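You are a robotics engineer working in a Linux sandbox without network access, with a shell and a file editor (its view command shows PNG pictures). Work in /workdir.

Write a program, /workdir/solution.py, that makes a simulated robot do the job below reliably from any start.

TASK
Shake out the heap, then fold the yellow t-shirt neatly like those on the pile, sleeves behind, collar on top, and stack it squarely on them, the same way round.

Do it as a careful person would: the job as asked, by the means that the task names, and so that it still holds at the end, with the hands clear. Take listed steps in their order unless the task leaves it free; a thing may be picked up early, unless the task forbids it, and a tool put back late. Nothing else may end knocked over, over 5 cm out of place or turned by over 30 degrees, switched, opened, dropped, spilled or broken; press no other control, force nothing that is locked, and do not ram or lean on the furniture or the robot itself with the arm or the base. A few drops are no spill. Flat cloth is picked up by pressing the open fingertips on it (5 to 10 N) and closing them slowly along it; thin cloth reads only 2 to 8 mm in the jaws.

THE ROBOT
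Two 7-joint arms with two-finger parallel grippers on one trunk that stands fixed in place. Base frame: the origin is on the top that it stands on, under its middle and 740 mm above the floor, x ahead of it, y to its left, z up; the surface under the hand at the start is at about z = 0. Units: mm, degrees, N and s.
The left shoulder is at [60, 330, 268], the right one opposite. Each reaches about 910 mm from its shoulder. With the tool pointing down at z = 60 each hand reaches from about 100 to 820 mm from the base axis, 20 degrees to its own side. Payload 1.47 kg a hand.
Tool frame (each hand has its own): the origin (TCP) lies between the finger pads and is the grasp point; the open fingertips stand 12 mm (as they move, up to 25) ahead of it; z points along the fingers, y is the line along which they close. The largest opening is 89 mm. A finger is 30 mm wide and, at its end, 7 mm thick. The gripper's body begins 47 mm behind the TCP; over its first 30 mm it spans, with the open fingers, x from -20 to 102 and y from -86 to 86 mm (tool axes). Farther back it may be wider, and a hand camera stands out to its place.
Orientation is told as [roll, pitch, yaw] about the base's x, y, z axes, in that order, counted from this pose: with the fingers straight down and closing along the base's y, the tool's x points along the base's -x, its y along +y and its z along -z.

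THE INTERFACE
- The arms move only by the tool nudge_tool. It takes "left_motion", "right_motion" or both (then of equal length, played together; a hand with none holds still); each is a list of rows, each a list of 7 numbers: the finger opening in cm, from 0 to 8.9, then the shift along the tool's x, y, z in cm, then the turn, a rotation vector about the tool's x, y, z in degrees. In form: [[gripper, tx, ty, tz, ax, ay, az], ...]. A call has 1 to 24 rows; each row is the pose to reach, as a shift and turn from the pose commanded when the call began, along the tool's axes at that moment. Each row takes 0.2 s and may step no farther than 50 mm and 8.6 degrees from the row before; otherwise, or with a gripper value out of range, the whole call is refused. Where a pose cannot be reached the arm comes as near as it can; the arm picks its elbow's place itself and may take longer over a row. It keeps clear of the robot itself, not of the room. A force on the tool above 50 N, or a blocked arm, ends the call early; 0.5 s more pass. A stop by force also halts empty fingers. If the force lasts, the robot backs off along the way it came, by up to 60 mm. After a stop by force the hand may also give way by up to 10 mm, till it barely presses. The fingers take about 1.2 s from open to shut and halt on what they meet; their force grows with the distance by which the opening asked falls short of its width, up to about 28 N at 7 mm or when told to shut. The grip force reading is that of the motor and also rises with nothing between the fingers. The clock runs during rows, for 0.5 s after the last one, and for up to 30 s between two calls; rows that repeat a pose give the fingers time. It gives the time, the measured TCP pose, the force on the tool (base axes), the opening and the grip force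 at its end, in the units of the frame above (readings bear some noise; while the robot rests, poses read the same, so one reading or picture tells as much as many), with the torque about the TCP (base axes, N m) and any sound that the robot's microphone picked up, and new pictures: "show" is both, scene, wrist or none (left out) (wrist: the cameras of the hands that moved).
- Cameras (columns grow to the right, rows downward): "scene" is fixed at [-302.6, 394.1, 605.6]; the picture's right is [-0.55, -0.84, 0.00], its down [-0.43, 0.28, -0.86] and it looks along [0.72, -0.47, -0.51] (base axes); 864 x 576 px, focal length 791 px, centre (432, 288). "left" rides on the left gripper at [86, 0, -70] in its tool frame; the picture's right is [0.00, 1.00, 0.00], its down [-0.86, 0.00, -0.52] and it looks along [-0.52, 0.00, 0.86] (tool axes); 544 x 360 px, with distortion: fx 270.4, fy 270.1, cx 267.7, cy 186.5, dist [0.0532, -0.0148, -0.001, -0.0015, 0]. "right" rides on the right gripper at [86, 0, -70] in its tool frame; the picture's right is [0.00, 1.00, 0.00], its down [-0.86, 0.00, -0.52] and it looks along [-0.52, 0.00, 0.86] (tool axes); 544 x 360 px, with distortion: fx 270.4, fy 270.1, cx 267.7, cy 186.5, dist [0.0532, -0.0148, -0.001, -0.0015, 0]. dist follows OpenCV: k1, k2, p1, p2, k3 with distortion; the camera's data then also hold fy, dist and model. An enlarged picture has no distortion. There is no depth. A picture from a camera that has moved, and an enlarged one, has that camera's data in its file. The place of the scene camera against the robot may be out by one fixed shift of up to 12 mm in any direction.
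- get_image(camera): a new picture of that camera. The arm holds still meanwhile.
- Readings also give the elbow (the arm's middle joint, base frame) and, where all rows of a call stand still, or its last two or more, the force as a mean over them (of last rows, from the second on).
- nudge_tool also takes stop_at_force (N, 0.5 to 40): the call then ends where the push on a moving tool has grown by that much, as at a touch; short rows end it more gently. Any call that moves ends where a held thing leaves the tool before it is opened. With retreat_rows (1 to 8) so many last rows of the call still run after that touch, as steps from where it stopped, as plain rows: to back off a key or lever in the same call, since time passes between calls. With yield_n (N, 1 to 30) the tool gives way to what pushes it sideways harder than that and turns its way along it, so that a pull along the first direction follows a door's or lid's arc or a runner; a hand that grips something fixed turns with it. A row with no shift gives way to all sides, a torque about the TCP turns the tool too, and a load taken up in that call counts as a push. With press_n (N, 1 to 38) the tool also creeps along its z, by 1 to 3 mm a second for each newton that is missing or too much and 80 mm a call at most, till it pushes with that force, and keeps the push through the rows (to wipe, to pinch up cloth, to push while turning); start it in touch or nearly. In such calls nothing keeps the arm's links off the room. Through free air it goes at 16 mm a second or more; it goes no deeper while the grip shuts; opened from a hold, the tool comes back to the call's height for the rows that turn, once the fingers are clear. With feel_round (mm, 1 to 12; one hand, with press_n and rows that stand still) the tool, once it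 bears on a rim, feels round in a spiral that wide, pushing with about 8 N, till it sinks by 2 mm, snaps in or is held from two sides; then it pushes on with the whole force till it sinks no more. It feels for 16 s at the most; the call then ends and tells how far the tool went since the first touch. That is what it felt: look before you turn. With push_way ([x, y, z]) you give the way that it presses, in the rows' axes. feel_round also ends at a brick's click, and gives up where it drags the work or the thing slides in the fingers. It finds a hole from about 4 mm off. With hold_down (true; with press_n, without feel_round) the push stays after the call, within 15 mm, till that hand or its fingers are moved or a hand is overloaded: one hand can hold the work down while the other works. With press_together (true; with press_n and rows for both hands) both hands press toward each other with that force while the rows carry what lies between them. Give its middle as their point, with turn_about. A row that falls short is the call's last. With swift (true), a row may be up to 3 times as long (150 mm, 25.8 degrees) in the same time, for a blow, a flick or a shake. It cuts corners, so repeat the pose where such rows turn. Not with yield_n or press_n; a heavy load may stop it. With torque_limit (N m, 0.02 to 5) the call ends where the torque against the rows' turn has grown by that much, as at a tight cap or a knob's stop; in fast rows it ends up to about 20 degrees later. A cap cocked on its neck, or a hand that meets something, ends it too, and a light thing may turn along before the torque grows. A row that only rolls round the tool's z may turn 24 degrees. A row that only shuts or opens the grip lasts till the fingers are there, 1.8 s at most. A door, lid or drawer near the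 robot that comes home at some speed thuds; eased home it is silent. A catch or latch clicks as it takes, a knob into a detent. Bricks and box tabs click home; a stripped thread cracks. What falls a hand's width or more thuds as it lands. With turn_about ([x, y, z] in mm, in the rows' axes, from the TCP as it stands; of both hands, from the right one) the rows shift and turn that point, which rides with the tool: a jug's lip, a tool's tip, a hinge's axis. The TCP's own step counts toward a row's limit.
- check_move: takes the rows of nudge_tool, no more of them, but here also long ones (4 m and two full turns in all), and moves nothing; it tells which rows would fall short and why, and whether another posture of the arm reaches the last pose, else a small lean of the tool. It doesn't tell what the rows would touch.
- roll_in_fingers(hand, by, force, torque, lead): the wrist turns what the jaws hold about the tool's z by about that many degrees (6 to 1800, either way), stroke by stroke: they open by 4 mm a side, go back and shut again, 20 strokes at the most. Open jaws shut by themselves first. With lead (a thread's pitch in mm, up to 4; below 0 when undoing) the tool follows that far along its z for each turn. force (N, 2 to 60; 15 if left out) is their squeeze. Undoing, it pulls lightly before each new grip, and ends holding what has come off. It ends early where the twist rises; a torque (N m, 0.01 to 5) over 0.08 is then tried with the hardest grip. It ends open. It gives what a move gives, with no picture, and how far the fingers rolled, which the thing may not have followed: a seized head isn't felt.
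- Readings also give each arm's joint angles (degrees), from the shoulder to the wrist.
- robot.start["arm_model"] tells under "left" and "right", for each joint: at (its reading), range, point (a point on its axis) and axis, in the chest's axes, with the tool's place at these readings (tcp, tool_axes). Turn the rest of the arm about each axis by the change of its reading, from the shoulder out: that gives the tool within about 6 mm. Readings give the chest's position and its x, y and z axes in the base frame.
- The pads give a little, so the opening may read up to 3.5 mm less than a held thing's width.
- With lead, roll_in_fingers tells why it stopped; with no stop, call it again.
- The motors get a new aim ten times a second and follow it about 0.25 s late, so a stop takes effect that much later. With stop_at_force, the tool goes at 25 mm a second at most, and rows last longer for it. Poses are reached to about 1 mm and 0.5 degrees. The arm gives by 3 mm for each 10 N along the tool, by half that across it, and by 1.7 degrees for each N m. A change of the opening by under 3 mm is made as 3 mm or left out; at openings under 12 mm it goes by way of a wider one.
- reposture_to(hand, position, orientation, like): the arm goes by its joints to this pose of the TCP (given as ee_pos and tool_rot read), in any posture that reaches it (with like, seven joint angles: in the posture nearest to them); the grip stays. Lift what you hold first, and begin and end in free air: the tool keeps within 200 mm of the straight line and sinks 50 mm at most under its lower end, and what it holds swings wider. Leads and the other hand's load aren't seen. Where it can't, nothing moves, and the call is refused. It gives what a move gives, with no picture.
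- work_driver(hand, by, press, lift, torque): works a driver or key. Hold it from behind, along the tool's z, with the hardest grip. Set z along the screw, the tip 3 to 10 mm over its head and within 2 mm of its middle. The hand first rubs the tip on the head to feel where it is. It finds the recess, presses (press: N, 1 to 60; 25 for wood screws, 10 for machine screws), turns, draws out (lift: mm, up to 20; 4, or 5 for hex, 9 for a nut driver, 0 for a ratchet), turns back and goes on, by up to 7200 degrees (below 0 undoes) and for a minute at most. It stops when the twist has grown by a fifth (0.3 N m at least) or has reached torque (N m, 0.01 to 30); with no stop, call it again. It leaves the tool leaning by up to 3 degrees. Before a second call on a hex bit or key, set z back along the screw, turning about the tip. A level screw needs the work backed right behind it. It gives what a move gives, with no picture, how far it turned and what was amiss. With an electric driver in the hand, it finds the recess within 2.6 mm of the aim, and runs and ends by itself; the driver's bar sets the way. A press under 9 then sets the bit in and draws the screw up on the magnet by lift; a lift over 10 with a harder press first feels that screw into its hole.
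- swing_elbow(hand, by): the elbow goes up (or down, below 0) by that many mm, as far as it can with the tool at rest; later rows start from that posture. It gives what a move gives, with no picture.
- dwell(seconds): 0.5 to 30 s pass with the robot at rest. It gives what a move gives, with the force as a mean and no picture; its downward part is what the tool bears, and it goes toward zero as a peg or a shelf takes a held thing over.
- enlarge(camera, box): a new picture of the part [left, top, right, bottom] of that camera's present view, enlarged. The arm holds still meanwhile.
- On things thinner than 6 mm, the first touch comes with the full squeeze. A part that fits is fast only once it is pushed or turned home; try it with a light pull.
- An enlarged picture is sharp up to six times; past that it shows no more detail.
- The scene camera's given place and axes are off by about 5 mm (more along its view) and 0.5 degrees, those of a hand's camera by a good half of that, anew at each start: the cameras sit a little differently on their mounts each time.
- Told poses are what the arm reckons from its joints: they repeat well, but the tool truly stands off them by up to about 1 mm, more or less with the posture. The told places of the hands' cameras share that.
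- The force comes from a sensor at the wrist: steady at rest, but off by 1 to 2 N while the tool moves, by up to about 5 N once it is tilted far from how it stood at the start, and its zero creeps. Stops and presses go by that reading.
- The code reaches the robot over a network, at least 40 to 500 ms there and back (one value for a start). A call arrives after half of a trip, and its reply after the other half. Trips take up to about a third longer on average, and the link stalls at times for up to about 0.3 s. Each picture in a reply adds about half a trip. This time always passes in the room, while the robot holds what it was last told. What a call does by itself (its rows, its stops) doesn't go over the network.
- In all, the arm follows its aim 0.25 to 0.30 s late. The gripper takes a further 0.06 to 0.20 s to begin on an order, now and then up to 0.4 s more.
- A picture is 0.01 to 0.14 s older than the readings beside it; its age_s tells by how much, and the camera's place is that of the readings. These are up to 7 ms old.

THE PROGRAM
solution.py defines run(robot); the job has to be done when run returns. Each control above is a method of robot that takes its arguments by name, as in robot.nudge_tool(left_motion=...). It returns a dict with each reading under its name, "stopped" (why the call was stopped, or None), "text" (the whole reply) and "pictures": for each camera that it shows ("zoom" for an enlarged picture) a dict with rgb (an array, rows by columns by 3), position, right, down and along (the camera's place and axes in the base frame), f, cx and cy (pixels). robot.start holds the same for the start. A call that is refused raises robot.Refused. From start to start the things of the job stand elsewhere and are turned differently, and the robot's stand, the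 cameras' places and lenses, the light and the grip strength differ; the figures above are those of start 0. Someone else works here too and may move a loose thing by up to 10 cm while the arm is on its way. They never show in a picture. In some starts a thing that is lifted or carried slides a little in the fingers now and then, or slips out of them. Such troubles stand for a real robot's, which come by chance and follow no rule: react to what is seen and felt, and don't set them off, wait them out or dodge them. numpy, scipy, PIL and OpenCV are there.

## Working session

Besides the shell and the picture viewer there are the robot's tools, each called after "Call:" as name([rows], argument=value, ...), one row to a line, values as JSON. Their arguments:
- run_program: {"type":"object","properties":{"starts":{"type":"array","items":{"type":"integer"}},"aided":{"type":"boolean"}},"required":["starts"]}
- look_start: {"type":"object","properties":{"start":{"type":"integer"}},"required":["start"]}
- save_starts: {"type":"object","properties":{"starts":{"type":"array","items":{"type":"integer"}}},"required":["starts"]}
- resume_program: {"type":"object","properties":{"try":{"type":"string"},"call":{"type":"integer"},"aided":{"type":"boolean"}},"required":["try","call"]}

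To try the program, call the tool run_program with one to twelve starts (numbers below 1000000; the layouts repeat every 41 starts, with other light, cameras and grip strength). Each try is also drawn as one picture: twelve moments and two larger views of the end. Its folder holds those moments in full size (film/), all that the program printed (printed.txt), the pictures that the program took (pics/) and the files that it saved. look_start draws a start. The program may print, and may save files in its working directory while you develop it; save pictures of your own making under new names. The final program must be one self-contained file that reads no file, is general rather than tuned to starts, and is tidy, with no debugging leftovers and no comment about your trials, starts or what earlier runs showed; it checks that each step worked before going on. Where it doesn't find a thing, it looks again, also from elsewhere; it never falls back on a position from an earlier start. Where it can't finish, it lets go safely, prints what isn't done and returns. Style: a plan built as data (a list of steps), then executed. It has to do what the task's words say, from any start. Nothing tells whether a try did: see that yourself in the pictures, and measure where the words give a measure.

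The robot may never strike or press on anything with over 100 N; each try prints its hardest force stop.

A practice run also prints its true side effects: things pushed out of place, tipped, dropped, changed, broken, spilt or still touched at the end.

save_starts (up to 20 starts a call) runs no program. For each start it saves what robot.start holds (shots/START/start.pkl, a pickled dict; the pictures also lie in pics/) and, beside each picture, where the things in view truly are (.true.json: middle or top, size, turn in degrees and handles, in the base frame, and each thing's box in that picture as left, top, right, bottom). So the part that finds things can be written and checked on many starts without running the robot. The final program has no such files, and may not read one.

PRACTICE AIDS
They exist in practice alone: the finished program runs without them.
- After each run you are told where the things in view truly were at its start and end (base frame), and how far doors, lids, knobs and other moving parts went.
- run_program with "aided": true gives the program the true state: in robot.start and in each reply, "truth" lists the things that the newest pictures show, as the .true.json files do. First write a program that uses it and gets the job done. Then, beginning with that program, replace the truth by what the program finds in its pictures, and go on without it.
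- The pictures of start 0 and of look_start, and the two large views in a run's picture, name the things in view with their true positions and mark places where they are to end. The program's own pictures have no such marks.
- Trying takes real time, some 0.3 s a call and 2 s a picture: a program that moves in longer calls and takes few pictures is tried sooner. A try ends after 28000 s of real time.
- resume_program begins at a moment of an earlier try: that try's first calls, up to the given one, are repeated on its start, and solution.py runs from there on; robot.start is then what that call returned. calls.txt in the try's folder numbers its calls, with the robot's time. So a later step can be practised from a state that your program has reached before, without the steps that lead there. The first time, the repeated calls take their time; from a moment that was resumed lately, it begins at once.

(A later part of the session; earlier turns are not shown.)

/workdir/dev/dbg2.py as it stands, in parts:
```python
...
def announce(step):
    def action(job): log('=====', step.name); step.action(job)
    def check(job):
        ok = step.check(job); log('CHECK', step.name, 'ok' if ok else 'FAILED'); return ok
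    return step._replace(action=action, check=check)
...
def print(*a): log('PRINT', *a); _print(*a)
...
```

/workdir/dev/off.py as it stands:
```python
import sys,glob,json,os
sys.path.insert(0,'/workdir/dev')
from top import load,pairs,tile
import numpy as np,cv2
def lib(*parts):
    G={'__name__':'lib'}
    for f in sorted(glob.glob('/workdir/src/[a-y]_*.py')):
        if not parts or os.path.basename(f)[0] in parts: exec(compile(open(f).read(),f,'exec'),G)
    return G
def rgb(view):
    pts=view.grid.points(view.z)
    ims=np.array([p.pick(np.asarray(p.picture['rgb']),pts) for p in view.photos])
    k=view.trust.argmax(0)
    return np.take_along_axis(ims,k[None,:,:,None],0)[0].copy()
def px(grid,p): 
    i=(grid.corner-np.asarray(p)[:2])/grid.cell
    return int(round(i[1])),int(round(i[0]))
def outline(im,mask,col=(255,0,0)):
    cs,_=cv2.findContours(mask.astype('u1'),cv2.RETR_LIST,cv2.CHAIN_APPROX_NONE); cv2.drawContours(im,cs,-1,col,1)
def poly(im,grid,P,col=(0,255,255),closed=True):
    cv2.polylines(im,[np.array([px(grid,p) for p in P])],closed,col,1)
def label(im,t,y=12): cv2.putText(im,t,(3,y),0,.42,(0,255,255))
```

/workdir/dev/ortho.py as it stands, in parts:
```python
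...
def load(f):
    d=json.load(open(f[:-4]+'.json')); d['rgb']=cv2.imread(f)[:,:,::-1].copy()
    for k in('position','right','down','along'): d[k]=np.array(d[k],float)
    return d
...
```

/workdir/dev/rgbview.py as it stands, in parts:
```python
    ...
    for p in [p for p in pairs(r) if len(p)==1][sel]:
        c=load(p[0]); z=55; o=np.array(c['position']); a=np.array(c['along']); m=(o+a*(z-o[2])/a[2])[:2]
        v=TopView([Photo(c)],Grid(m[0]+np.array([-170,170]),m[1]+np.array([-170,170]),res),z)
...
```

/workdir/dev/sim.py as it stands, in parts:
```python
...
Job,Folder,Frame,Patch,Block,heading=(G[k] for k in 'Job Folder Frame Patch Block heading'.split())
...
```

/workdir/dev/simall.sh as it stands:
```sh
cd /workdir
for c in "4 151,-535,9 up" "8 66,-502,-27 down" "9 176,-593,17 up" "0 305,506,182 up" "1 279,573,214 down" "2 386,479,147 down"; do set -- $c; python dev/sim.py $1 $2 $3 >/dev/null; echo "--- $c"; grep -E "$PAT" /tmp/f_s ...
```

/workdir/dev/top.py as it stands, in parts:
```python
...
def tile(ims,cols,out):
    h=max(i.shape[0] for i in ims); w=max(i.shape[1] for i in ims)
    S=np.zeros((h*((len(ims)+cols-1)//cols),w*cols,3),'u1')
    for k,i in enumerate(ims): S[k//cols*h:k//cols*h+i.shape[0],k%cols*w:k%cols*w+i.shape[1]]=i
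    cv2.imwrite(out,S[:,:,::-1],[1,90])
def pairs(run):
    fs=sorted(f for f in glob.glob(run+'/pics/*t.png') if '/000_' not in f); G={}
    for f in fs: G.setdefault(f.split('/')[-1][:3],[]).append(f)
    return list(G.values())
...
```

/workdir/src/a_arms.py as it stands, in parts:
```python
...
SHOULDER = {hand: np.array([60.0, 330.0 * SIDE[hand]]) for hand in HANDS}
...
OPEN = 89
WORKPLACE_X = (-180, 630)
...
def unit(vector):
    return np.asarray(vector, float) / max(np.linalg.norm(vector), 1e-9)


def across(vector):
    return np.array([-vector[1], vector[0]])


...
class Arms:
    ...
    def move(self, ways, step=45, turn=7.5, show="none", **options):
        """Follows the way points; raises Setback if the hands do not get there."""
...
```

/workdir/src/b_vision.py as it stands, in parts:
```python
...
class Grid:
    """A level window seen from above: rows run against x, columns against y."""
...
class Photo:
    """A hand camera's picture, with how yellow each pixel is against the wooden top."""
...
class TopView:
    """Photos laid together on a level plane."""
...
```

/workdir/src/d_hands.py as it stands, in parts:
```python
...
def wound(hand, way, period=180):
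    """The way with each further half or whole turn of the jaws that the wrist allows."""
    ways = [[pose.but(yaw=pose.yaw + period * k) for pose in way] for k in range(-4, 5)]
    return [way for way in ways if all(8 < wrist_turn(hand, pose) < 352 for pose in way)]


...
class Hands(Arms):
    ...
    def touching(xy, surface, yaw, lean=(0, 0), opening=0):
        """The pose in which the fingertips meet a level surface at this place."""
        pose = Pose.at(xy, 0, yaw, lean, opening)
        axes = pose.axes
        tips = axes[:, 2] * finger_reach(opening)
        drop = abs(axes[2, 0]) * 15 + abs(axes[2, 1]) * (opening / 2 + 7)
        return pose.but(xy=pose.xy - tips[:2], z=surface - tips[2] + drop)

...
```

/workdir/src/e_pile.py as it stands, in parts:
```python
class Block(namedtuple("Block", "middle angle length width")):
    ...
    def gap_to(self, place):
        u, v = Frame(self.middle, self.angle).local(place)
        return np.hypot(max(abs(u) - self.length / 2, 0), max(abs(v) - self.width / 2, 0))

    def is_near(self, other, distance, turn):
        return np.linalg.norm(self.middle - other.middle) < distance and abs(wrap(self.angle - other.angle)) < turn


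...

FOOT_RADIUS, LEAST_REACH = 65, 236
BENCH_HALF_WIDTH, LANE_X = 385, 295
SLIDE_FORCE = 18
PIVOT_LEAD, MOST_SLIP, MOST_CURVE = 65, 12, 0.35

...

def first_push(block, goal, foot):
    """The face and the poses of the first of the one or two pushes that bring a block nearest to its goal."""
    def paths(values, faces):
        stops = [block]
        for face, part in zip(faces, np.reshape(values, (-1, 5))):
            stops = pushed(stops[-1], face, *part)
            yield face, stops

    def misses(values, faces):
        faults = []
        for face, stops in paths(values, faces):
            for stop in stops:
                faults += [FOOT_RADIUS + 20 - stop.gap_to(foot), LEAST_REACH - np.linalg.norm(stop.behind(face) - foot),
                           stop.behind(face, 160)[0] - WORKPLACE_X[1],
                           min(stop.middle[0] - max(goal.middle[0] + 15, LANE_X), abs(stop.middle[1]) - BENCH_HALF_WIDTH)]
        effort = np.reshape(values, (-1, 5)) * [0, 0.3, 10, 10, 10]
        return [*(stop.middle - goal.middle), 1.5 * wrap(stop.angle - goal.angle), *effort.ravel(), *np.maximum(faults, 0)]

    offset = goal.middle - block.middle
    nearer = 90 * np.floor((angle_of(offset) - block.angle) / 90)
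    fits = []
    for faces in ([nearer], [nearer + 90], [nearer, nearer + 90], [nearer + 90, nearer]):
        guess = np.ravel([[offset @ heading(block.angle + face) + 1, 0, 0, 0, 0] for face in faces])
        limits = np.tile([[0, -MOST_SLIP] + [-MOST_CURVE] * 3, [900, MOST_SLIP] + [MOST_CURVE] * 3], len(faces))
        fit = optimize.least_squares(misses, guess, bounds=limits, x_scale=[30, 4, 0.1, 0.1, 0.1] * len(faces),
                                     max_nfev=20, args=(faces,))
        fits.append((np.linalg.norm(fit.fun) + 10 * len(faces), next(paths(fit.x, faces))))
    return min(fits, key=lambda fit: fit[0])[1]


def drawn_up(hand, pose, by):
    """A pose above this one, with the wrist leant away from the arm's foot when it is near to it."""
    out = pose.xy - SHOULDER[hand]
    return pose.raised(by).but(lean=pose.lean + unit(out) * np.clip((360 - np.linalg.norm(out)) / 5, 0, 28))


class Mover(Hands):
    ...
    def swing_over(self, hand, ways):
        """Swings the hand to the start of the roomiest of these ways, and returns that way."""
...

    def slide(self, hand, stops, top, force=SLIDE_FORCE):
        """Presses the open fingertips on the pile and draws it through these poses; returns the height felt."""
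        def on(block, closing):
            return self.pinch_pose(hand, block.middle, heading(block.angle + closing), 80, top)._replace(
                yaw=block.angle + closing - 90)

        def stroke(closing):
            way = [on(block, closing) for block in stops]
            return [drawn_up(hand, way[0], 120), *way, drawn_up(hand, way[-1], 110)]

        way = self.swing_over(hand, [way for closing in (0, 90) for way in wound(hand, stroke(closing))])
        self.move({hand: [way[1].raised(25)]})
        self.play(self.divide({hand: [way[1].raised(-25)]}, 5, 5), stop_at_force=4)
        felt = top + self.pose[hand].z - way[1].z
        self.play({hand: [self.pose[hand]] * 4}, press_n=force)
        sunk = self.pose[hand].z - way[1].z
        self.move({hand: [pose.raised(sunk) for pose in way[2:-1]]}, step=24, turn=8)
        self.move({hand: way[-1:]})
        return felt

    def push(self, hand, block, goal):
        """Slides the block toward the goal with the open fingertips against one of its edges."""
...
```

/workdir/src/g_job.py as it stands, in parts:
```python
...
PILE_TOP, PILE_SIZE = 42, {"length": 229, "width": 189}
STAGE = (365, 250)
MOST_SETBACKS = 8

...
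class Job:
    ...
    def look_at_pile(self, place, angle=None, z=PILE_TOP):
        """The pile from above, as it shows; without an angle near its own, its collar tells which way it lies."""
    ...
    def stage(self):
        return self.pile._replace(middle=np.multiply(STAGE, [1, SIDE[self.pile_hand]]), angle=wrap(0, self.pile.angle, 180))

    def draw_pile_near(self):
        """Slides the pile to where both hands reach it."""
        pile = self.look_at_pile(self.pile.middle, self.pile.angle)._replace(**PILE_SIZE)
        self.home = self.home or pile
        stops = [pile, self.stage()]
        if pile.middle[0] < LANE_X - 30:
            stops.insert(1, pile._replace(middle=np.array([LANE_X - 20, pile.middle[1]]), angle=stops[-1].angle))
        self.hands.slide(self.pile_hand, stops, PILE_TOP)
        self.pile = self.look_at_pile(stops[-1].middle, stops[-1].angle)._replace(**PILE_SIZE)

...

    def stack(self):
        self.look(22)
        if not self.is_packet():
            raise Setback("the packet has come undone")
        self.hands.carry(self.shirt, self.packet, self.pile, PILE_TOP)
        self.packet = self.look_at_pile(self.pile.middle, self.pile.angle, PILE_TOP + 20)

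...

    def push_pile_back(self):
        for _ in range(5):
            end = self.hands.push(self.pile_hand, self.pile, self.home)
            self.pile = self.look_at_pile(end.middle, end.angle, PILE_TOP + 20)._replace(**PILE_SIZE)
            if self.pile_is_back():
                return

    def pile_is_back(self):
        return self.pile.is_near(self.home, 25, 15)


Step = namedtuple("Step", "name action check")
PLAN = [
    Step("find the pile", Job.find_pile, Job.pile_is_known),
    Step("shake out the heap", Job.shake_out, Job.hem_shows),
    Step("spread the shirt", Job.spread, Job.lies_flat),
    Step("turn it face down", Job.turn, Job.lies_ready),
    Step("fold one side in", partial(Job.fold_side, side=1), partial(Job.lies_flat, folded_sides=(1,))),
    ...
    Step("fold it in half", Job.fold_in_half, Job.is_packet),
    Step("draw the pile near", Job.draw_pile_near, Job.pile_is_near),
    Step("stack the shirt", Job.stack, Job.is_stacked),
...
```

View /workdir/start0/pics/000_scene.png

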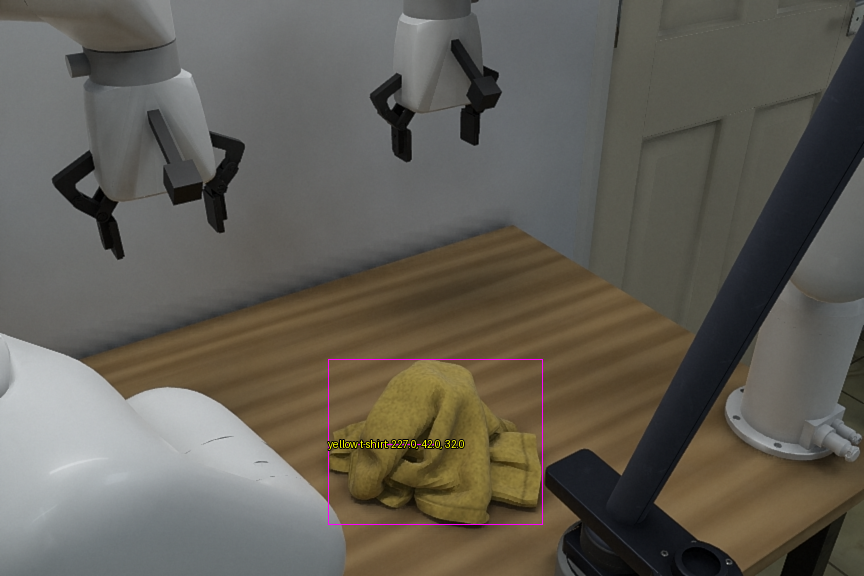

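```bash
cd /workdir; ls runs | sed 's/_start.*//' | uniq -c | tail -8; for r in runs/032_*; do echo $r $(grep -m1 piles $r/log.txt); done; ls shots; cat dev/top.py | head -40; grep -h "SEE\|piles" runs/028_*/log.txt | head -5
```

```text
      1 025
      1 026
      1 027
     12 028
      1 029
      1 030
      1 031
     12 032
runs/032_start0 piles [([305.0, 506.0, 31.0], -178.0), ([315.0, 511.0, 10.0], 179.0)]
runs/032_start1 piles [([318.0, 484.0, 31.0], -154.0), ([325.0, 489.0, 10.0], -156.0)]
runs/032_start11 piles [([134.0, -532.0, 31.0], -27.0), ([125.0, -536.0, 10.0], -30.0)]
runs/032_start18 piles [([75.0, -513.0, 31.0], -9.0), ([66.0, -510.0, 10.0], -11.0)]
runs/032_start2 piles [([351.0, 521.0, 31.0], 147.0), ([359.0, 523.0, 10.0], 144.0)]
runs/032_start26 piles [([159.0, -593.0, 31.0], 17.0), ([149.0, -604.0, 10.0], 15.0)]
runs/032_start3 piles [([350.0, 562.0, 31.0], 165.0), ([359.0, 562.0, 10.0], 163.0)]
runs/032_start4 piles [([151.0, -535.0, 31.0], 9.0), ([140.0, -546.0, 10.0], 6.0)]
runs/032_start5 piles [([358.0, 573.0, 31.0], -146.0), ([363.0, 578.0, 10.0], -149.0)]
runs/032_start6 piles [([288.0, 511.0, 31.0], -153.0), ([295.0, 516.0, 10.0], -156.0)]
runs/032_start8 piles [([66.0, -511.0, 31.0], 8.0), ([55.0, -521.0, 10.0], 6.0)]
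runs/032_start9 piles [([113.0, -574.0, 31.0], -13.0), ([103.0, -573.0, 10.0], -16.0)]
0
1
10
11
12
13
14
15
16
17
18
19
2
20
21
22
23
24
25
26
27
28
29
3
30
4
5
6
7
8
9
import sys,glob,re
sys.path.insert(0,'/workdir/dev')
from ortho import *
def top(fs,x0=40,x1=600,y0=-300,y1=300,res=1.0,z=3,grid=True):
    X,Y=np.meshgrid(np.arange(x1,x0,-res),np.arange(y1,y0,-res),indexing='ij')
    best=np.zeros(X.shape); M=np.zeros(X.shape+(3,),'u1')
    for f in fs:
        c=load(f); im,ok,u,v=ortho(c,X,Y,z)
        fing=(v>222)&(((u>20)&(u<180))|((u>365)&(u<530))) if 'dist' in c else np.zeros_like(ok)
        w=ok*np.where(fing,1e-3,1)/(1+np.hypot(u-272,v-180))
        M[w>best]=im[w>best]; best=np.maximum(w,best)
    if grid:
        for x in range(-200,900,100):
            r=int((x1-x)/res)
            if 0<=r<M.shape[0]: M[r,::6]=255; cv2.putText(M,str(x),(0,r),0,.35,(0,255,255))
        for y in range(-1100,1200,100):
            r=int((y1-y)/res)
            if 0<=r<M.shape[1]: M[::6,r]=255; cv2.putText(M,str(y),(r,10),0,.35,(0,255,255))
    cv2.putText(M,fs[0].split('/')[-3]+' '+fs[0].split('/')[-1][:3],(5,M.shape[0]-6),0,.45,(0,255,255))
    return M
def tile(ims,cols,out):
    h=max(i.shape[0] for i in ims); w=max(i.shape[1] for i in ims)
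    S=np.zeros((h*((len(ims)+cols-1)//cols),w*cols,3),'u1')
    for k,i in enumerate(ims): S[k//cols*h:k//cols*h+i.shape[0],k%cols*w:k%cols*w+i.shape[1]]=i
    cv2.imwrite(out,S[:,:,::-1],[1,90])
def pairs(run):
    fs=sorted(f for f in glob.glob(run+'/pics/*t.png') if '/000_' not in f); G={}
    for f in fs: G.setdefault(f.split('/')[-1][:3],[]).append(f)
    return list(G.values())
if __name__=='__main__':
    cols=int(sys.argv[1]); res=float(sys.argv[2]); sel=eval('slice(%s)'%sys.argv[3])
    tile([top(p,res=res) for r in sys.argv[4:] for p in pairs(r)[sel]],cols,'/workdir/pics/a.jpg')
    piles [([305.0, 506.0, 31.0], -178.0, [189.0, 229.0, 21.0]), ([315.0, 511.0, 10.0], 179.0, [189.0, 229.0, 21.0])]
SEE [296.9, 507.0] -178.2 214.5 175.7 [1.2000000476837158, 3.4000000953674316] expected
    piles [([305.0, 506.0, 31.0], -178.0, [189.0, 229.0, 21.0]), ([315.0, 511.0, 10.0], 179.0, [189.0, 229.0, 21.0])]
SEE [299.9, 507.5] -177.8 216.9 174.9 [1.2000000476837158, 3.4000000953674316] expected
    piles [([379.0, 269.0, 31.0], -178.0, [189.0, 229.0, 21.0]), ([389.0, 276.0, 10.0], 179.0, [189.0, 229.0, 21.0])]
```

```bash
cd /workdir; cat > dev/roomview.py <<'E'
# roomview.py runs... : all one-hand pictures and the first pair of a run, laid on the table plane
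import sys; sys.path.insert(0,'/workdir/dev')
from off import *
G=lib(); G.pop('__name__'); globals().update(G)
ims=[]
for r in sys.argv[1:]:
    P=pairs(r); fs=P[0]+[p[0] for p in P if len(p)==1]
    s=np.sign(load(fs[2])['position'][1])
    g=Grid((-300,700),(-100,1000) if s>0 else (-1000,100),2.2)
    v=TopView([Photo(load(f)) for f in fs],g,0); im=rgb(v); im[~v.seen]=0
    for x in range(-200,700,100): poly(im,g,[(x,-1000),(x,1000)],(90,90,90)); cv2.putText(im,str(x),(2,px(g,(x,0))[1]),0,.35,(0,255,255))
    for y in range(-1000,1000,100): poly(im,g,[(-300,y),(700,y)],(90,90,90)); cv2.putText(im,str(y),(px(g,(0,y))[0],450),0,.35,(0,255,255))
    label(im,r); ims.append(im)
tile(ims,3,'/workdir/pics/a.jpg')
E
python dev/roomview.py runs/032_start{4,11,18,0,1,2}
```

```text
(no output)
```

View /workdir/pics/a.jpg

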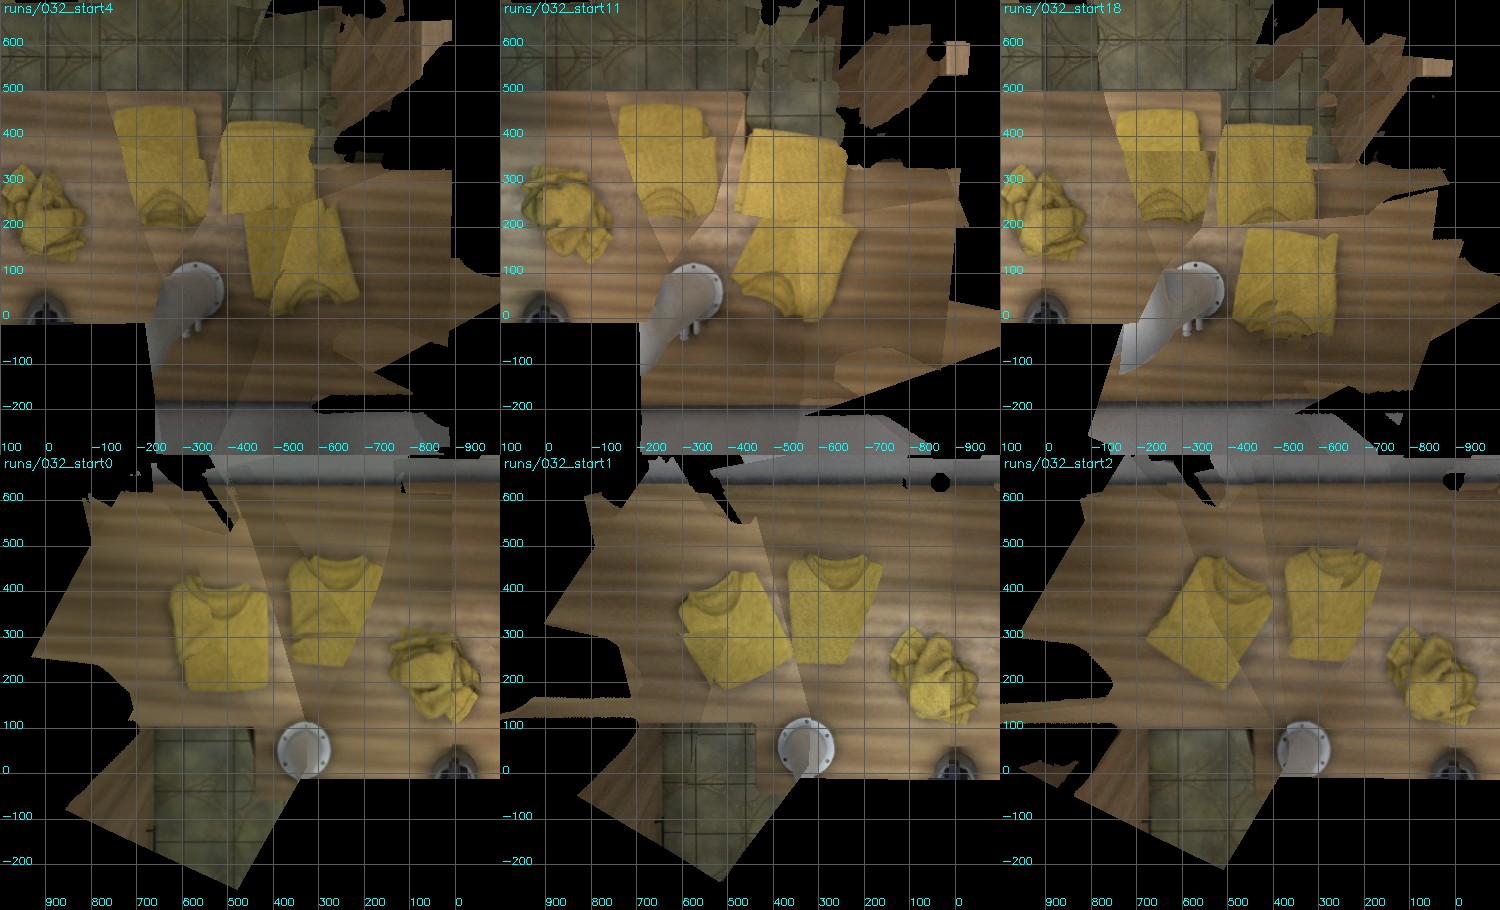

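```bash
cd /workdir; python - <<'E'
import re
p='src/e_pile.py'; s=open(p).read()
s=s.replace('''FOOT_RADIUS, LEAST_REACH = 65, 236
BENCH_HALF_WIDTH, LANE_X = 385, 295
SLIDE_FORCE = 18
''','''FOOT_RADIUS, UPRIGHT_REACH, LEAST_REACH = 65, 226, 190
BENCH_HALF_WIDTH, LANE_X = 385, 285
''')
s=s.replace('''def first_push(block, goal, foot):
    """The face and the poses of the first of the one or two pushes that bring a block nearest to its goal."""
''','''def first_push(block, goal, foot, lane):
    """The face and the poses of the first of the one or two pushes that bring a block nearest to its goal.

    Beside the bench, its middle stays behind the lane's x.
    """
''')
s=s.replace('''                faults += [FOOT_RADIUS + 20 - stop.gap_to(foot), LEAST_REACH - np.linalg.norm(stop.behind(face) - foot),
                           stop.behind(face, 160)[0] - WORKPLACE_X[1],
                           min(stop.middle[0] - max(goal.middle[0] + 15, LANE_X), abs(stop.middle[1]) - BENCH_HALF_WIDTH)]
''','''                reach = np.linalg.norm(stop.behind(face) - foot)
                faults += [FOOT_RADIUS + 20 - stop.gap_to(foot), LEAST_REACH - reach, 0.2 * (UPRIGHT_REACH + 10 - reach),
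                           stop.behind(face, 160)[0] - WORKPLACE_X[1],
                           min(stop.middle[0] - lane, abs(stop.middle[1]) - BENCH_HALF_WIDTH)]
''')
a=s.index('    def slide('); 
s=s[:a]+'''    def push(self, hand, block, goal, lane, low):
        """Slides the block toward the goal with the open fingertips against one of its edges.

        The hand's camera may pass over a low block.
        """
        face, path = first_push(block, goal, SHOULDER[hand], lane)
        cramp = UPRIGHT_REACH - min(np.linalg.norm(stop.behind(face) - SHOULDER[hand]) for stop in path)
        opening = np.interp(cramp, [10, 35], [OPEN, 60])

        def behind(stop, gap=0):
            place, ahead = stop.behind(face, gap), heading(stop.angle + face)
            out = place - SHOULDER[hand]
            aside = across(ahead) * (across(ahead) @ unit(out)) * np.clip((UPRIGHT_REACH - np.linalg.norm(out)) / 4.5, 0, 12)
            return self.touching(place, 2, stop.angle + face, aside - (0 if low else 4) * ahead, opening)

        first, last = behind(path[0], 25), behind(path[-1], 20)
        stroke = [drawn_up(hand, first, 150), first, *map(behind, path), last, drawn_up(hand, last, 150)]
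        way = self.swing_over(hand, wound(hand, stroke, 180 if low else 360))
        self.move({hand: way[1:2]})
        self.move({hand: way[2:-2]}, step=28)
        self.move({hand: way[-2:]})
        return path[-1]
'''
open(p,'w').write(s)
p='src/g_job.py'; s=open(p).read()
a=s.index('    def draw_pile_near('); b=s.index('    def stack(')
s=s[:a]+'''    def push_pile(self, goal, top, there):
        """Pushes the pile toward a goal, looking after each push, till it is there."""
        self.pile = self.look_at_pile(self.pile.middle, self.pile.angle, top)._replace(**PILE_SIZE)
        self.home = self.home or self.pile
        lane = max(self.home.middle[0] + 15, LANE_X)
        for _ in range(MOST_PUSHES):
            if there():
                return
            end = self.hands.push(self.pile_hand, self.pile, goal, lane, top == PILE_TOP)
            self.pile = self.look_at_pile(end.middle, end.angle, top)._replace(**PILE_SIZE)

    def push_pile_near(self):
        self.push_pile(self.stage(), PILE_TOP, self.pile_is_near)

    def pile_is_near(self):
        return self.pile.is_near(self.stage(), 25, 9)

'''+s[b:]
a=s.index('    def push_pile_back('); b=s.index('    def pile_is_back(')
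s=s[:a]+'''    def push_pile_back(self):
        self.push_pile(self.home, PILE_TOP + 20, self.pile_is_back)

'''+s[b:]
s=s.replace('MOST_SETBACKS = 8','MOST_PUSHES, MOST_SETBACKS = 6, 8').replace('Step("draw the pile near", Job.draw_pile_near,','Step("push the pile near", Job.push_pile_near,')
open(p,'w').write(s)
p='dev/sim.py'; s=open(p).read()
s=re.sub(r"after\('slide'.*\n","",s); open(p,'w').write(s)
E
cat > dev/only_pile.py <<'E'

PLAN[:] = [s for s in PLAN if 'pile' in s.name]
Job.push_pile_back = lambda j: j.push_pile(j.home, PILE_TOP + 1, j.pile_is_back)
PLAN[-1] = announce(Step('push the pile back', Job.push_pile_back, Job.pile_is_back))
E
time PAT='why|PRINT|FAILED|room |Error|PUSH' bash dev/simall.sh
```

```text
--- 4 151,-535,9 up
PUSH 0.0 [284.9, -512.1] 13.2
PUSH 90.0 [364.8, -249.9] -0.1
PUSH -90.0 [287.4, -438.1] 11.7
PUSH -180.0 [148.0, -532.2] 9.7
--- 8 66,-502,-27 down
PUSH -360.0 [285.7, -605.3] 362.6
    swing room -63 [-101.0, -26.0, 0.0, 112.0, 7.0, 121.0, -166.0] [-138.0, -22.0, -0.0, 148.0, -2.0, 92.0, 69.0]
    room -63 [(0, 'right', 'joint', (0, 5, [-133, -30, 4, 181, -1, 40, 77], [-52, -447, 30, -387, -5, -10, 60])), (0, 'right', 'rear', -63, [0, 6], [-74, -436, 179, -387, -27, -27, 60], [-138, -22, 0,
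    swing room -63 [-101.0, -26.0, 0.0, 112.0, 7.0, 121.0, -166.0] [-138.0, -22.0, -0.0, 148.0, -2.0, 92.0, -111.0]
    room -63 [(0, 'right', 'joint', (0, 5, [-133, -30, 4, 181, -1, 40, -103], [-52, -447, 30, -207, -5, -10, 60])), (0, 'right', 'rear', -63, [0, 6], [-74, -436, 179, -207, -27, -27, 60], [-138, -22, 
PRINT push the pile near no free way for the arm
--- 9 176,-593,17 up
PUSH 0.0 [285.1, -533.0] 6.0
PUSH 90.0 [364.9, -249.5] -0.2
PUSH -90.0 [181.4, -598.6] 10.9
    room -58 [(0, 'right', 'joint', (-5, 20, [-29, -46, -45, 186, -59, 44, -117], [158, -470, 27, -79, 4, 5, 60])), (0, 'right', 'rear', -58, [21, 13], [158, -470, 64, -79, 8, -1, 60], [-21, -53, -41,
PRINT push the pile back no free way for the arm
--- 0 305,506,182 up
PUSH -270.0 [364.9, 250.0] 180.1
PUSH -90.0 [304.9, 505.9] 182.0
--- 1 279,573,214 down
PUSH -360.0 [198.3, 519.9] 214.1
PUSH -270.0 [364.9, 250.0] 180.1
PUSH -90.0 [274.4, 564.9] 209.4
--- 2 386,479,147 down
PUSH -270.0 [364.8, 249.9] 180.0
PUSH -90.0 [385.9, 479.4] 147.1
real	0m23.976s
user	0m24.718s
sys	0m0.452s
```

```bash
cd /workdir; for n in $(seq 0 30); do f=$(grep -l "piles \[(" runs/*_start$n/log.txt 2>/dev/null | head -1); [ -n "$f" ] && echo $n $(grep -m1 "piles \[(" $f | cut -c1-60); done; python - <<'E'
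import json,glob
for n in range(31):
    for f in sorted(glob.glob(f'/workdir/shots/{n}/pics/*.true.json')):
        t=json.load(open(f)); t=t if isinstance(t,list) else t['things']
        p=[(x['centre'],x['yaw']-90) for x in t if x['name'].startswith('folded')]
        if p: print(n,p); break
E
ls runs | head -40 | tr '\n' ' '; ls runs/001_*0/
```

```text
0 piles [([305.0, 506.0, 31.0], -178.0, [189.0, 229.0, 21.
1 piles [([318.0, 484.0, 31.0], -154.0, [189.0, 229.0, 21.
2 piles [([351.0, 521.0, 31.0], 147.0, [189.0, 229.0, 21.0
3 piles [([350.0, 562.0, 31.0], 165.0), ([359.0, 562.0, 10
4 piles [([151.0, -535.0, 31.0], 9.0, [189.0, 229.0, 21.0]
5 piles [([358.0, 573.0, 31.0], -146.0, [189.0, 229.0, 21.
6 piles [([288.0, 511.0, 31.0], -153.0), ([295.0, 516.0, 1
7 piles [([279.0, 479.0, 31.0], 162.0, [189.0, 229.0, 21.0
8 piles [([66.0, -511.0, 31.0], 8.0, [189.0, 229.0, 21.0])
9 piles [([113.0, -574.0, 31.0], -13.0, [189.0, 229.0, 21.
11 piles [([134.0, -532.0, 31.0], -27.0, [189.0, 229.0, 21.
12 piles [([386.0, 494.0, 31.0], 147.0, [189.0, 229.0, 21.0
16 piles [([83.0, -531.0, 31.0], -18.0, [189.0, 229.0, 21.0
18 piles [([75.0, -513.0, 31.0], -9.0), ([66.0, -510.0, 10.
26 piles [([159.0, -593.0, 31.0], 17.0, [189.0, 229.0, 21.0
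0 [([305.0, 506.0, 31.0], -178.0), ([315.0, 511.0, 10.0], -181.0)]
1 [([318.0, 484.0, 31.0], -154.0), ([325.0, 489.0, 10.0], -156.0)]
2 [([351.0, 521.0, 31.0], -213.0), ([359.0, 523.0, 10.0], -216.0)]
3 [([350.0, 562.0, 31.0], -195.0), ([359.0, 562.0, 10.0], -197.0)]
6 [([288.0, 511.0, 31.0], -153.0), ([295.0, 516.0, 10.0], -156.0)]
7 [([279.0, 479.0, 31.0], -198.0)]
12 [([386.0, 494.0, 31.0], -213.0), ([394.0, 496.0, 10.0], -215.0)]
13 [([341.0, 509.0, 31.0], -202.0), ([350.0, 513.0, 10.0], -205.0)]
14 [([298.0, 502.0, 31.0], -180.0), ([308.0, 505.0, 10.0], -182.0)]
15 [([366.0, 510.0, 31.0], -201.0), ([375.0, 514.0, 10.0], -203.0)]
17 [([176.0, -502.0, 31.0], 4.0), ([163.0, -509.0, 10.0], 1.0)]
19 [([361.0, 521.0, 31.0], -176.0), ([373.0, 528.0, 10.0], -179.0)]
20 [([368.0, 482.0, 31.0], -175.0), ([380.0, 490.0, 10.0], -177.0)]
21 [([289.0, 501.0, 31.0], -207.0), ([298.0, 505.0, 10.0], -210.0)]
22 [([348.0, 547.0, 31.0], -204.0)]
24 [([302.0, 549.0, 31.0], -166.0), ([312.0, 561.0, 10.0], -169.0)]
25 [([311.0, 483.0, 31.0], -162.0), ([320.0, 494.0, 10.0], -164.0)]
002_start1 004_start0 004_start4 005_start0 005_start4 006_start0 006_start1 006_start10 006_start11 006_start16 006_start2 006_start3 006_start4 006_start5 006_start6 006_start8 006_start9 007_start4 007_start8 007_start9 008_start0 008_start1 008_start2 008_start3 008_start4 008_start5 008_start6 008_start8 009_start10 009_start11 009_start14 009_start16 009_start18 009_start23 009_start26 009_start27 009_start29 009_start30 009_start7 009_start8 ls: cannot access 'runs/001_*0/': No such file or directory
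```

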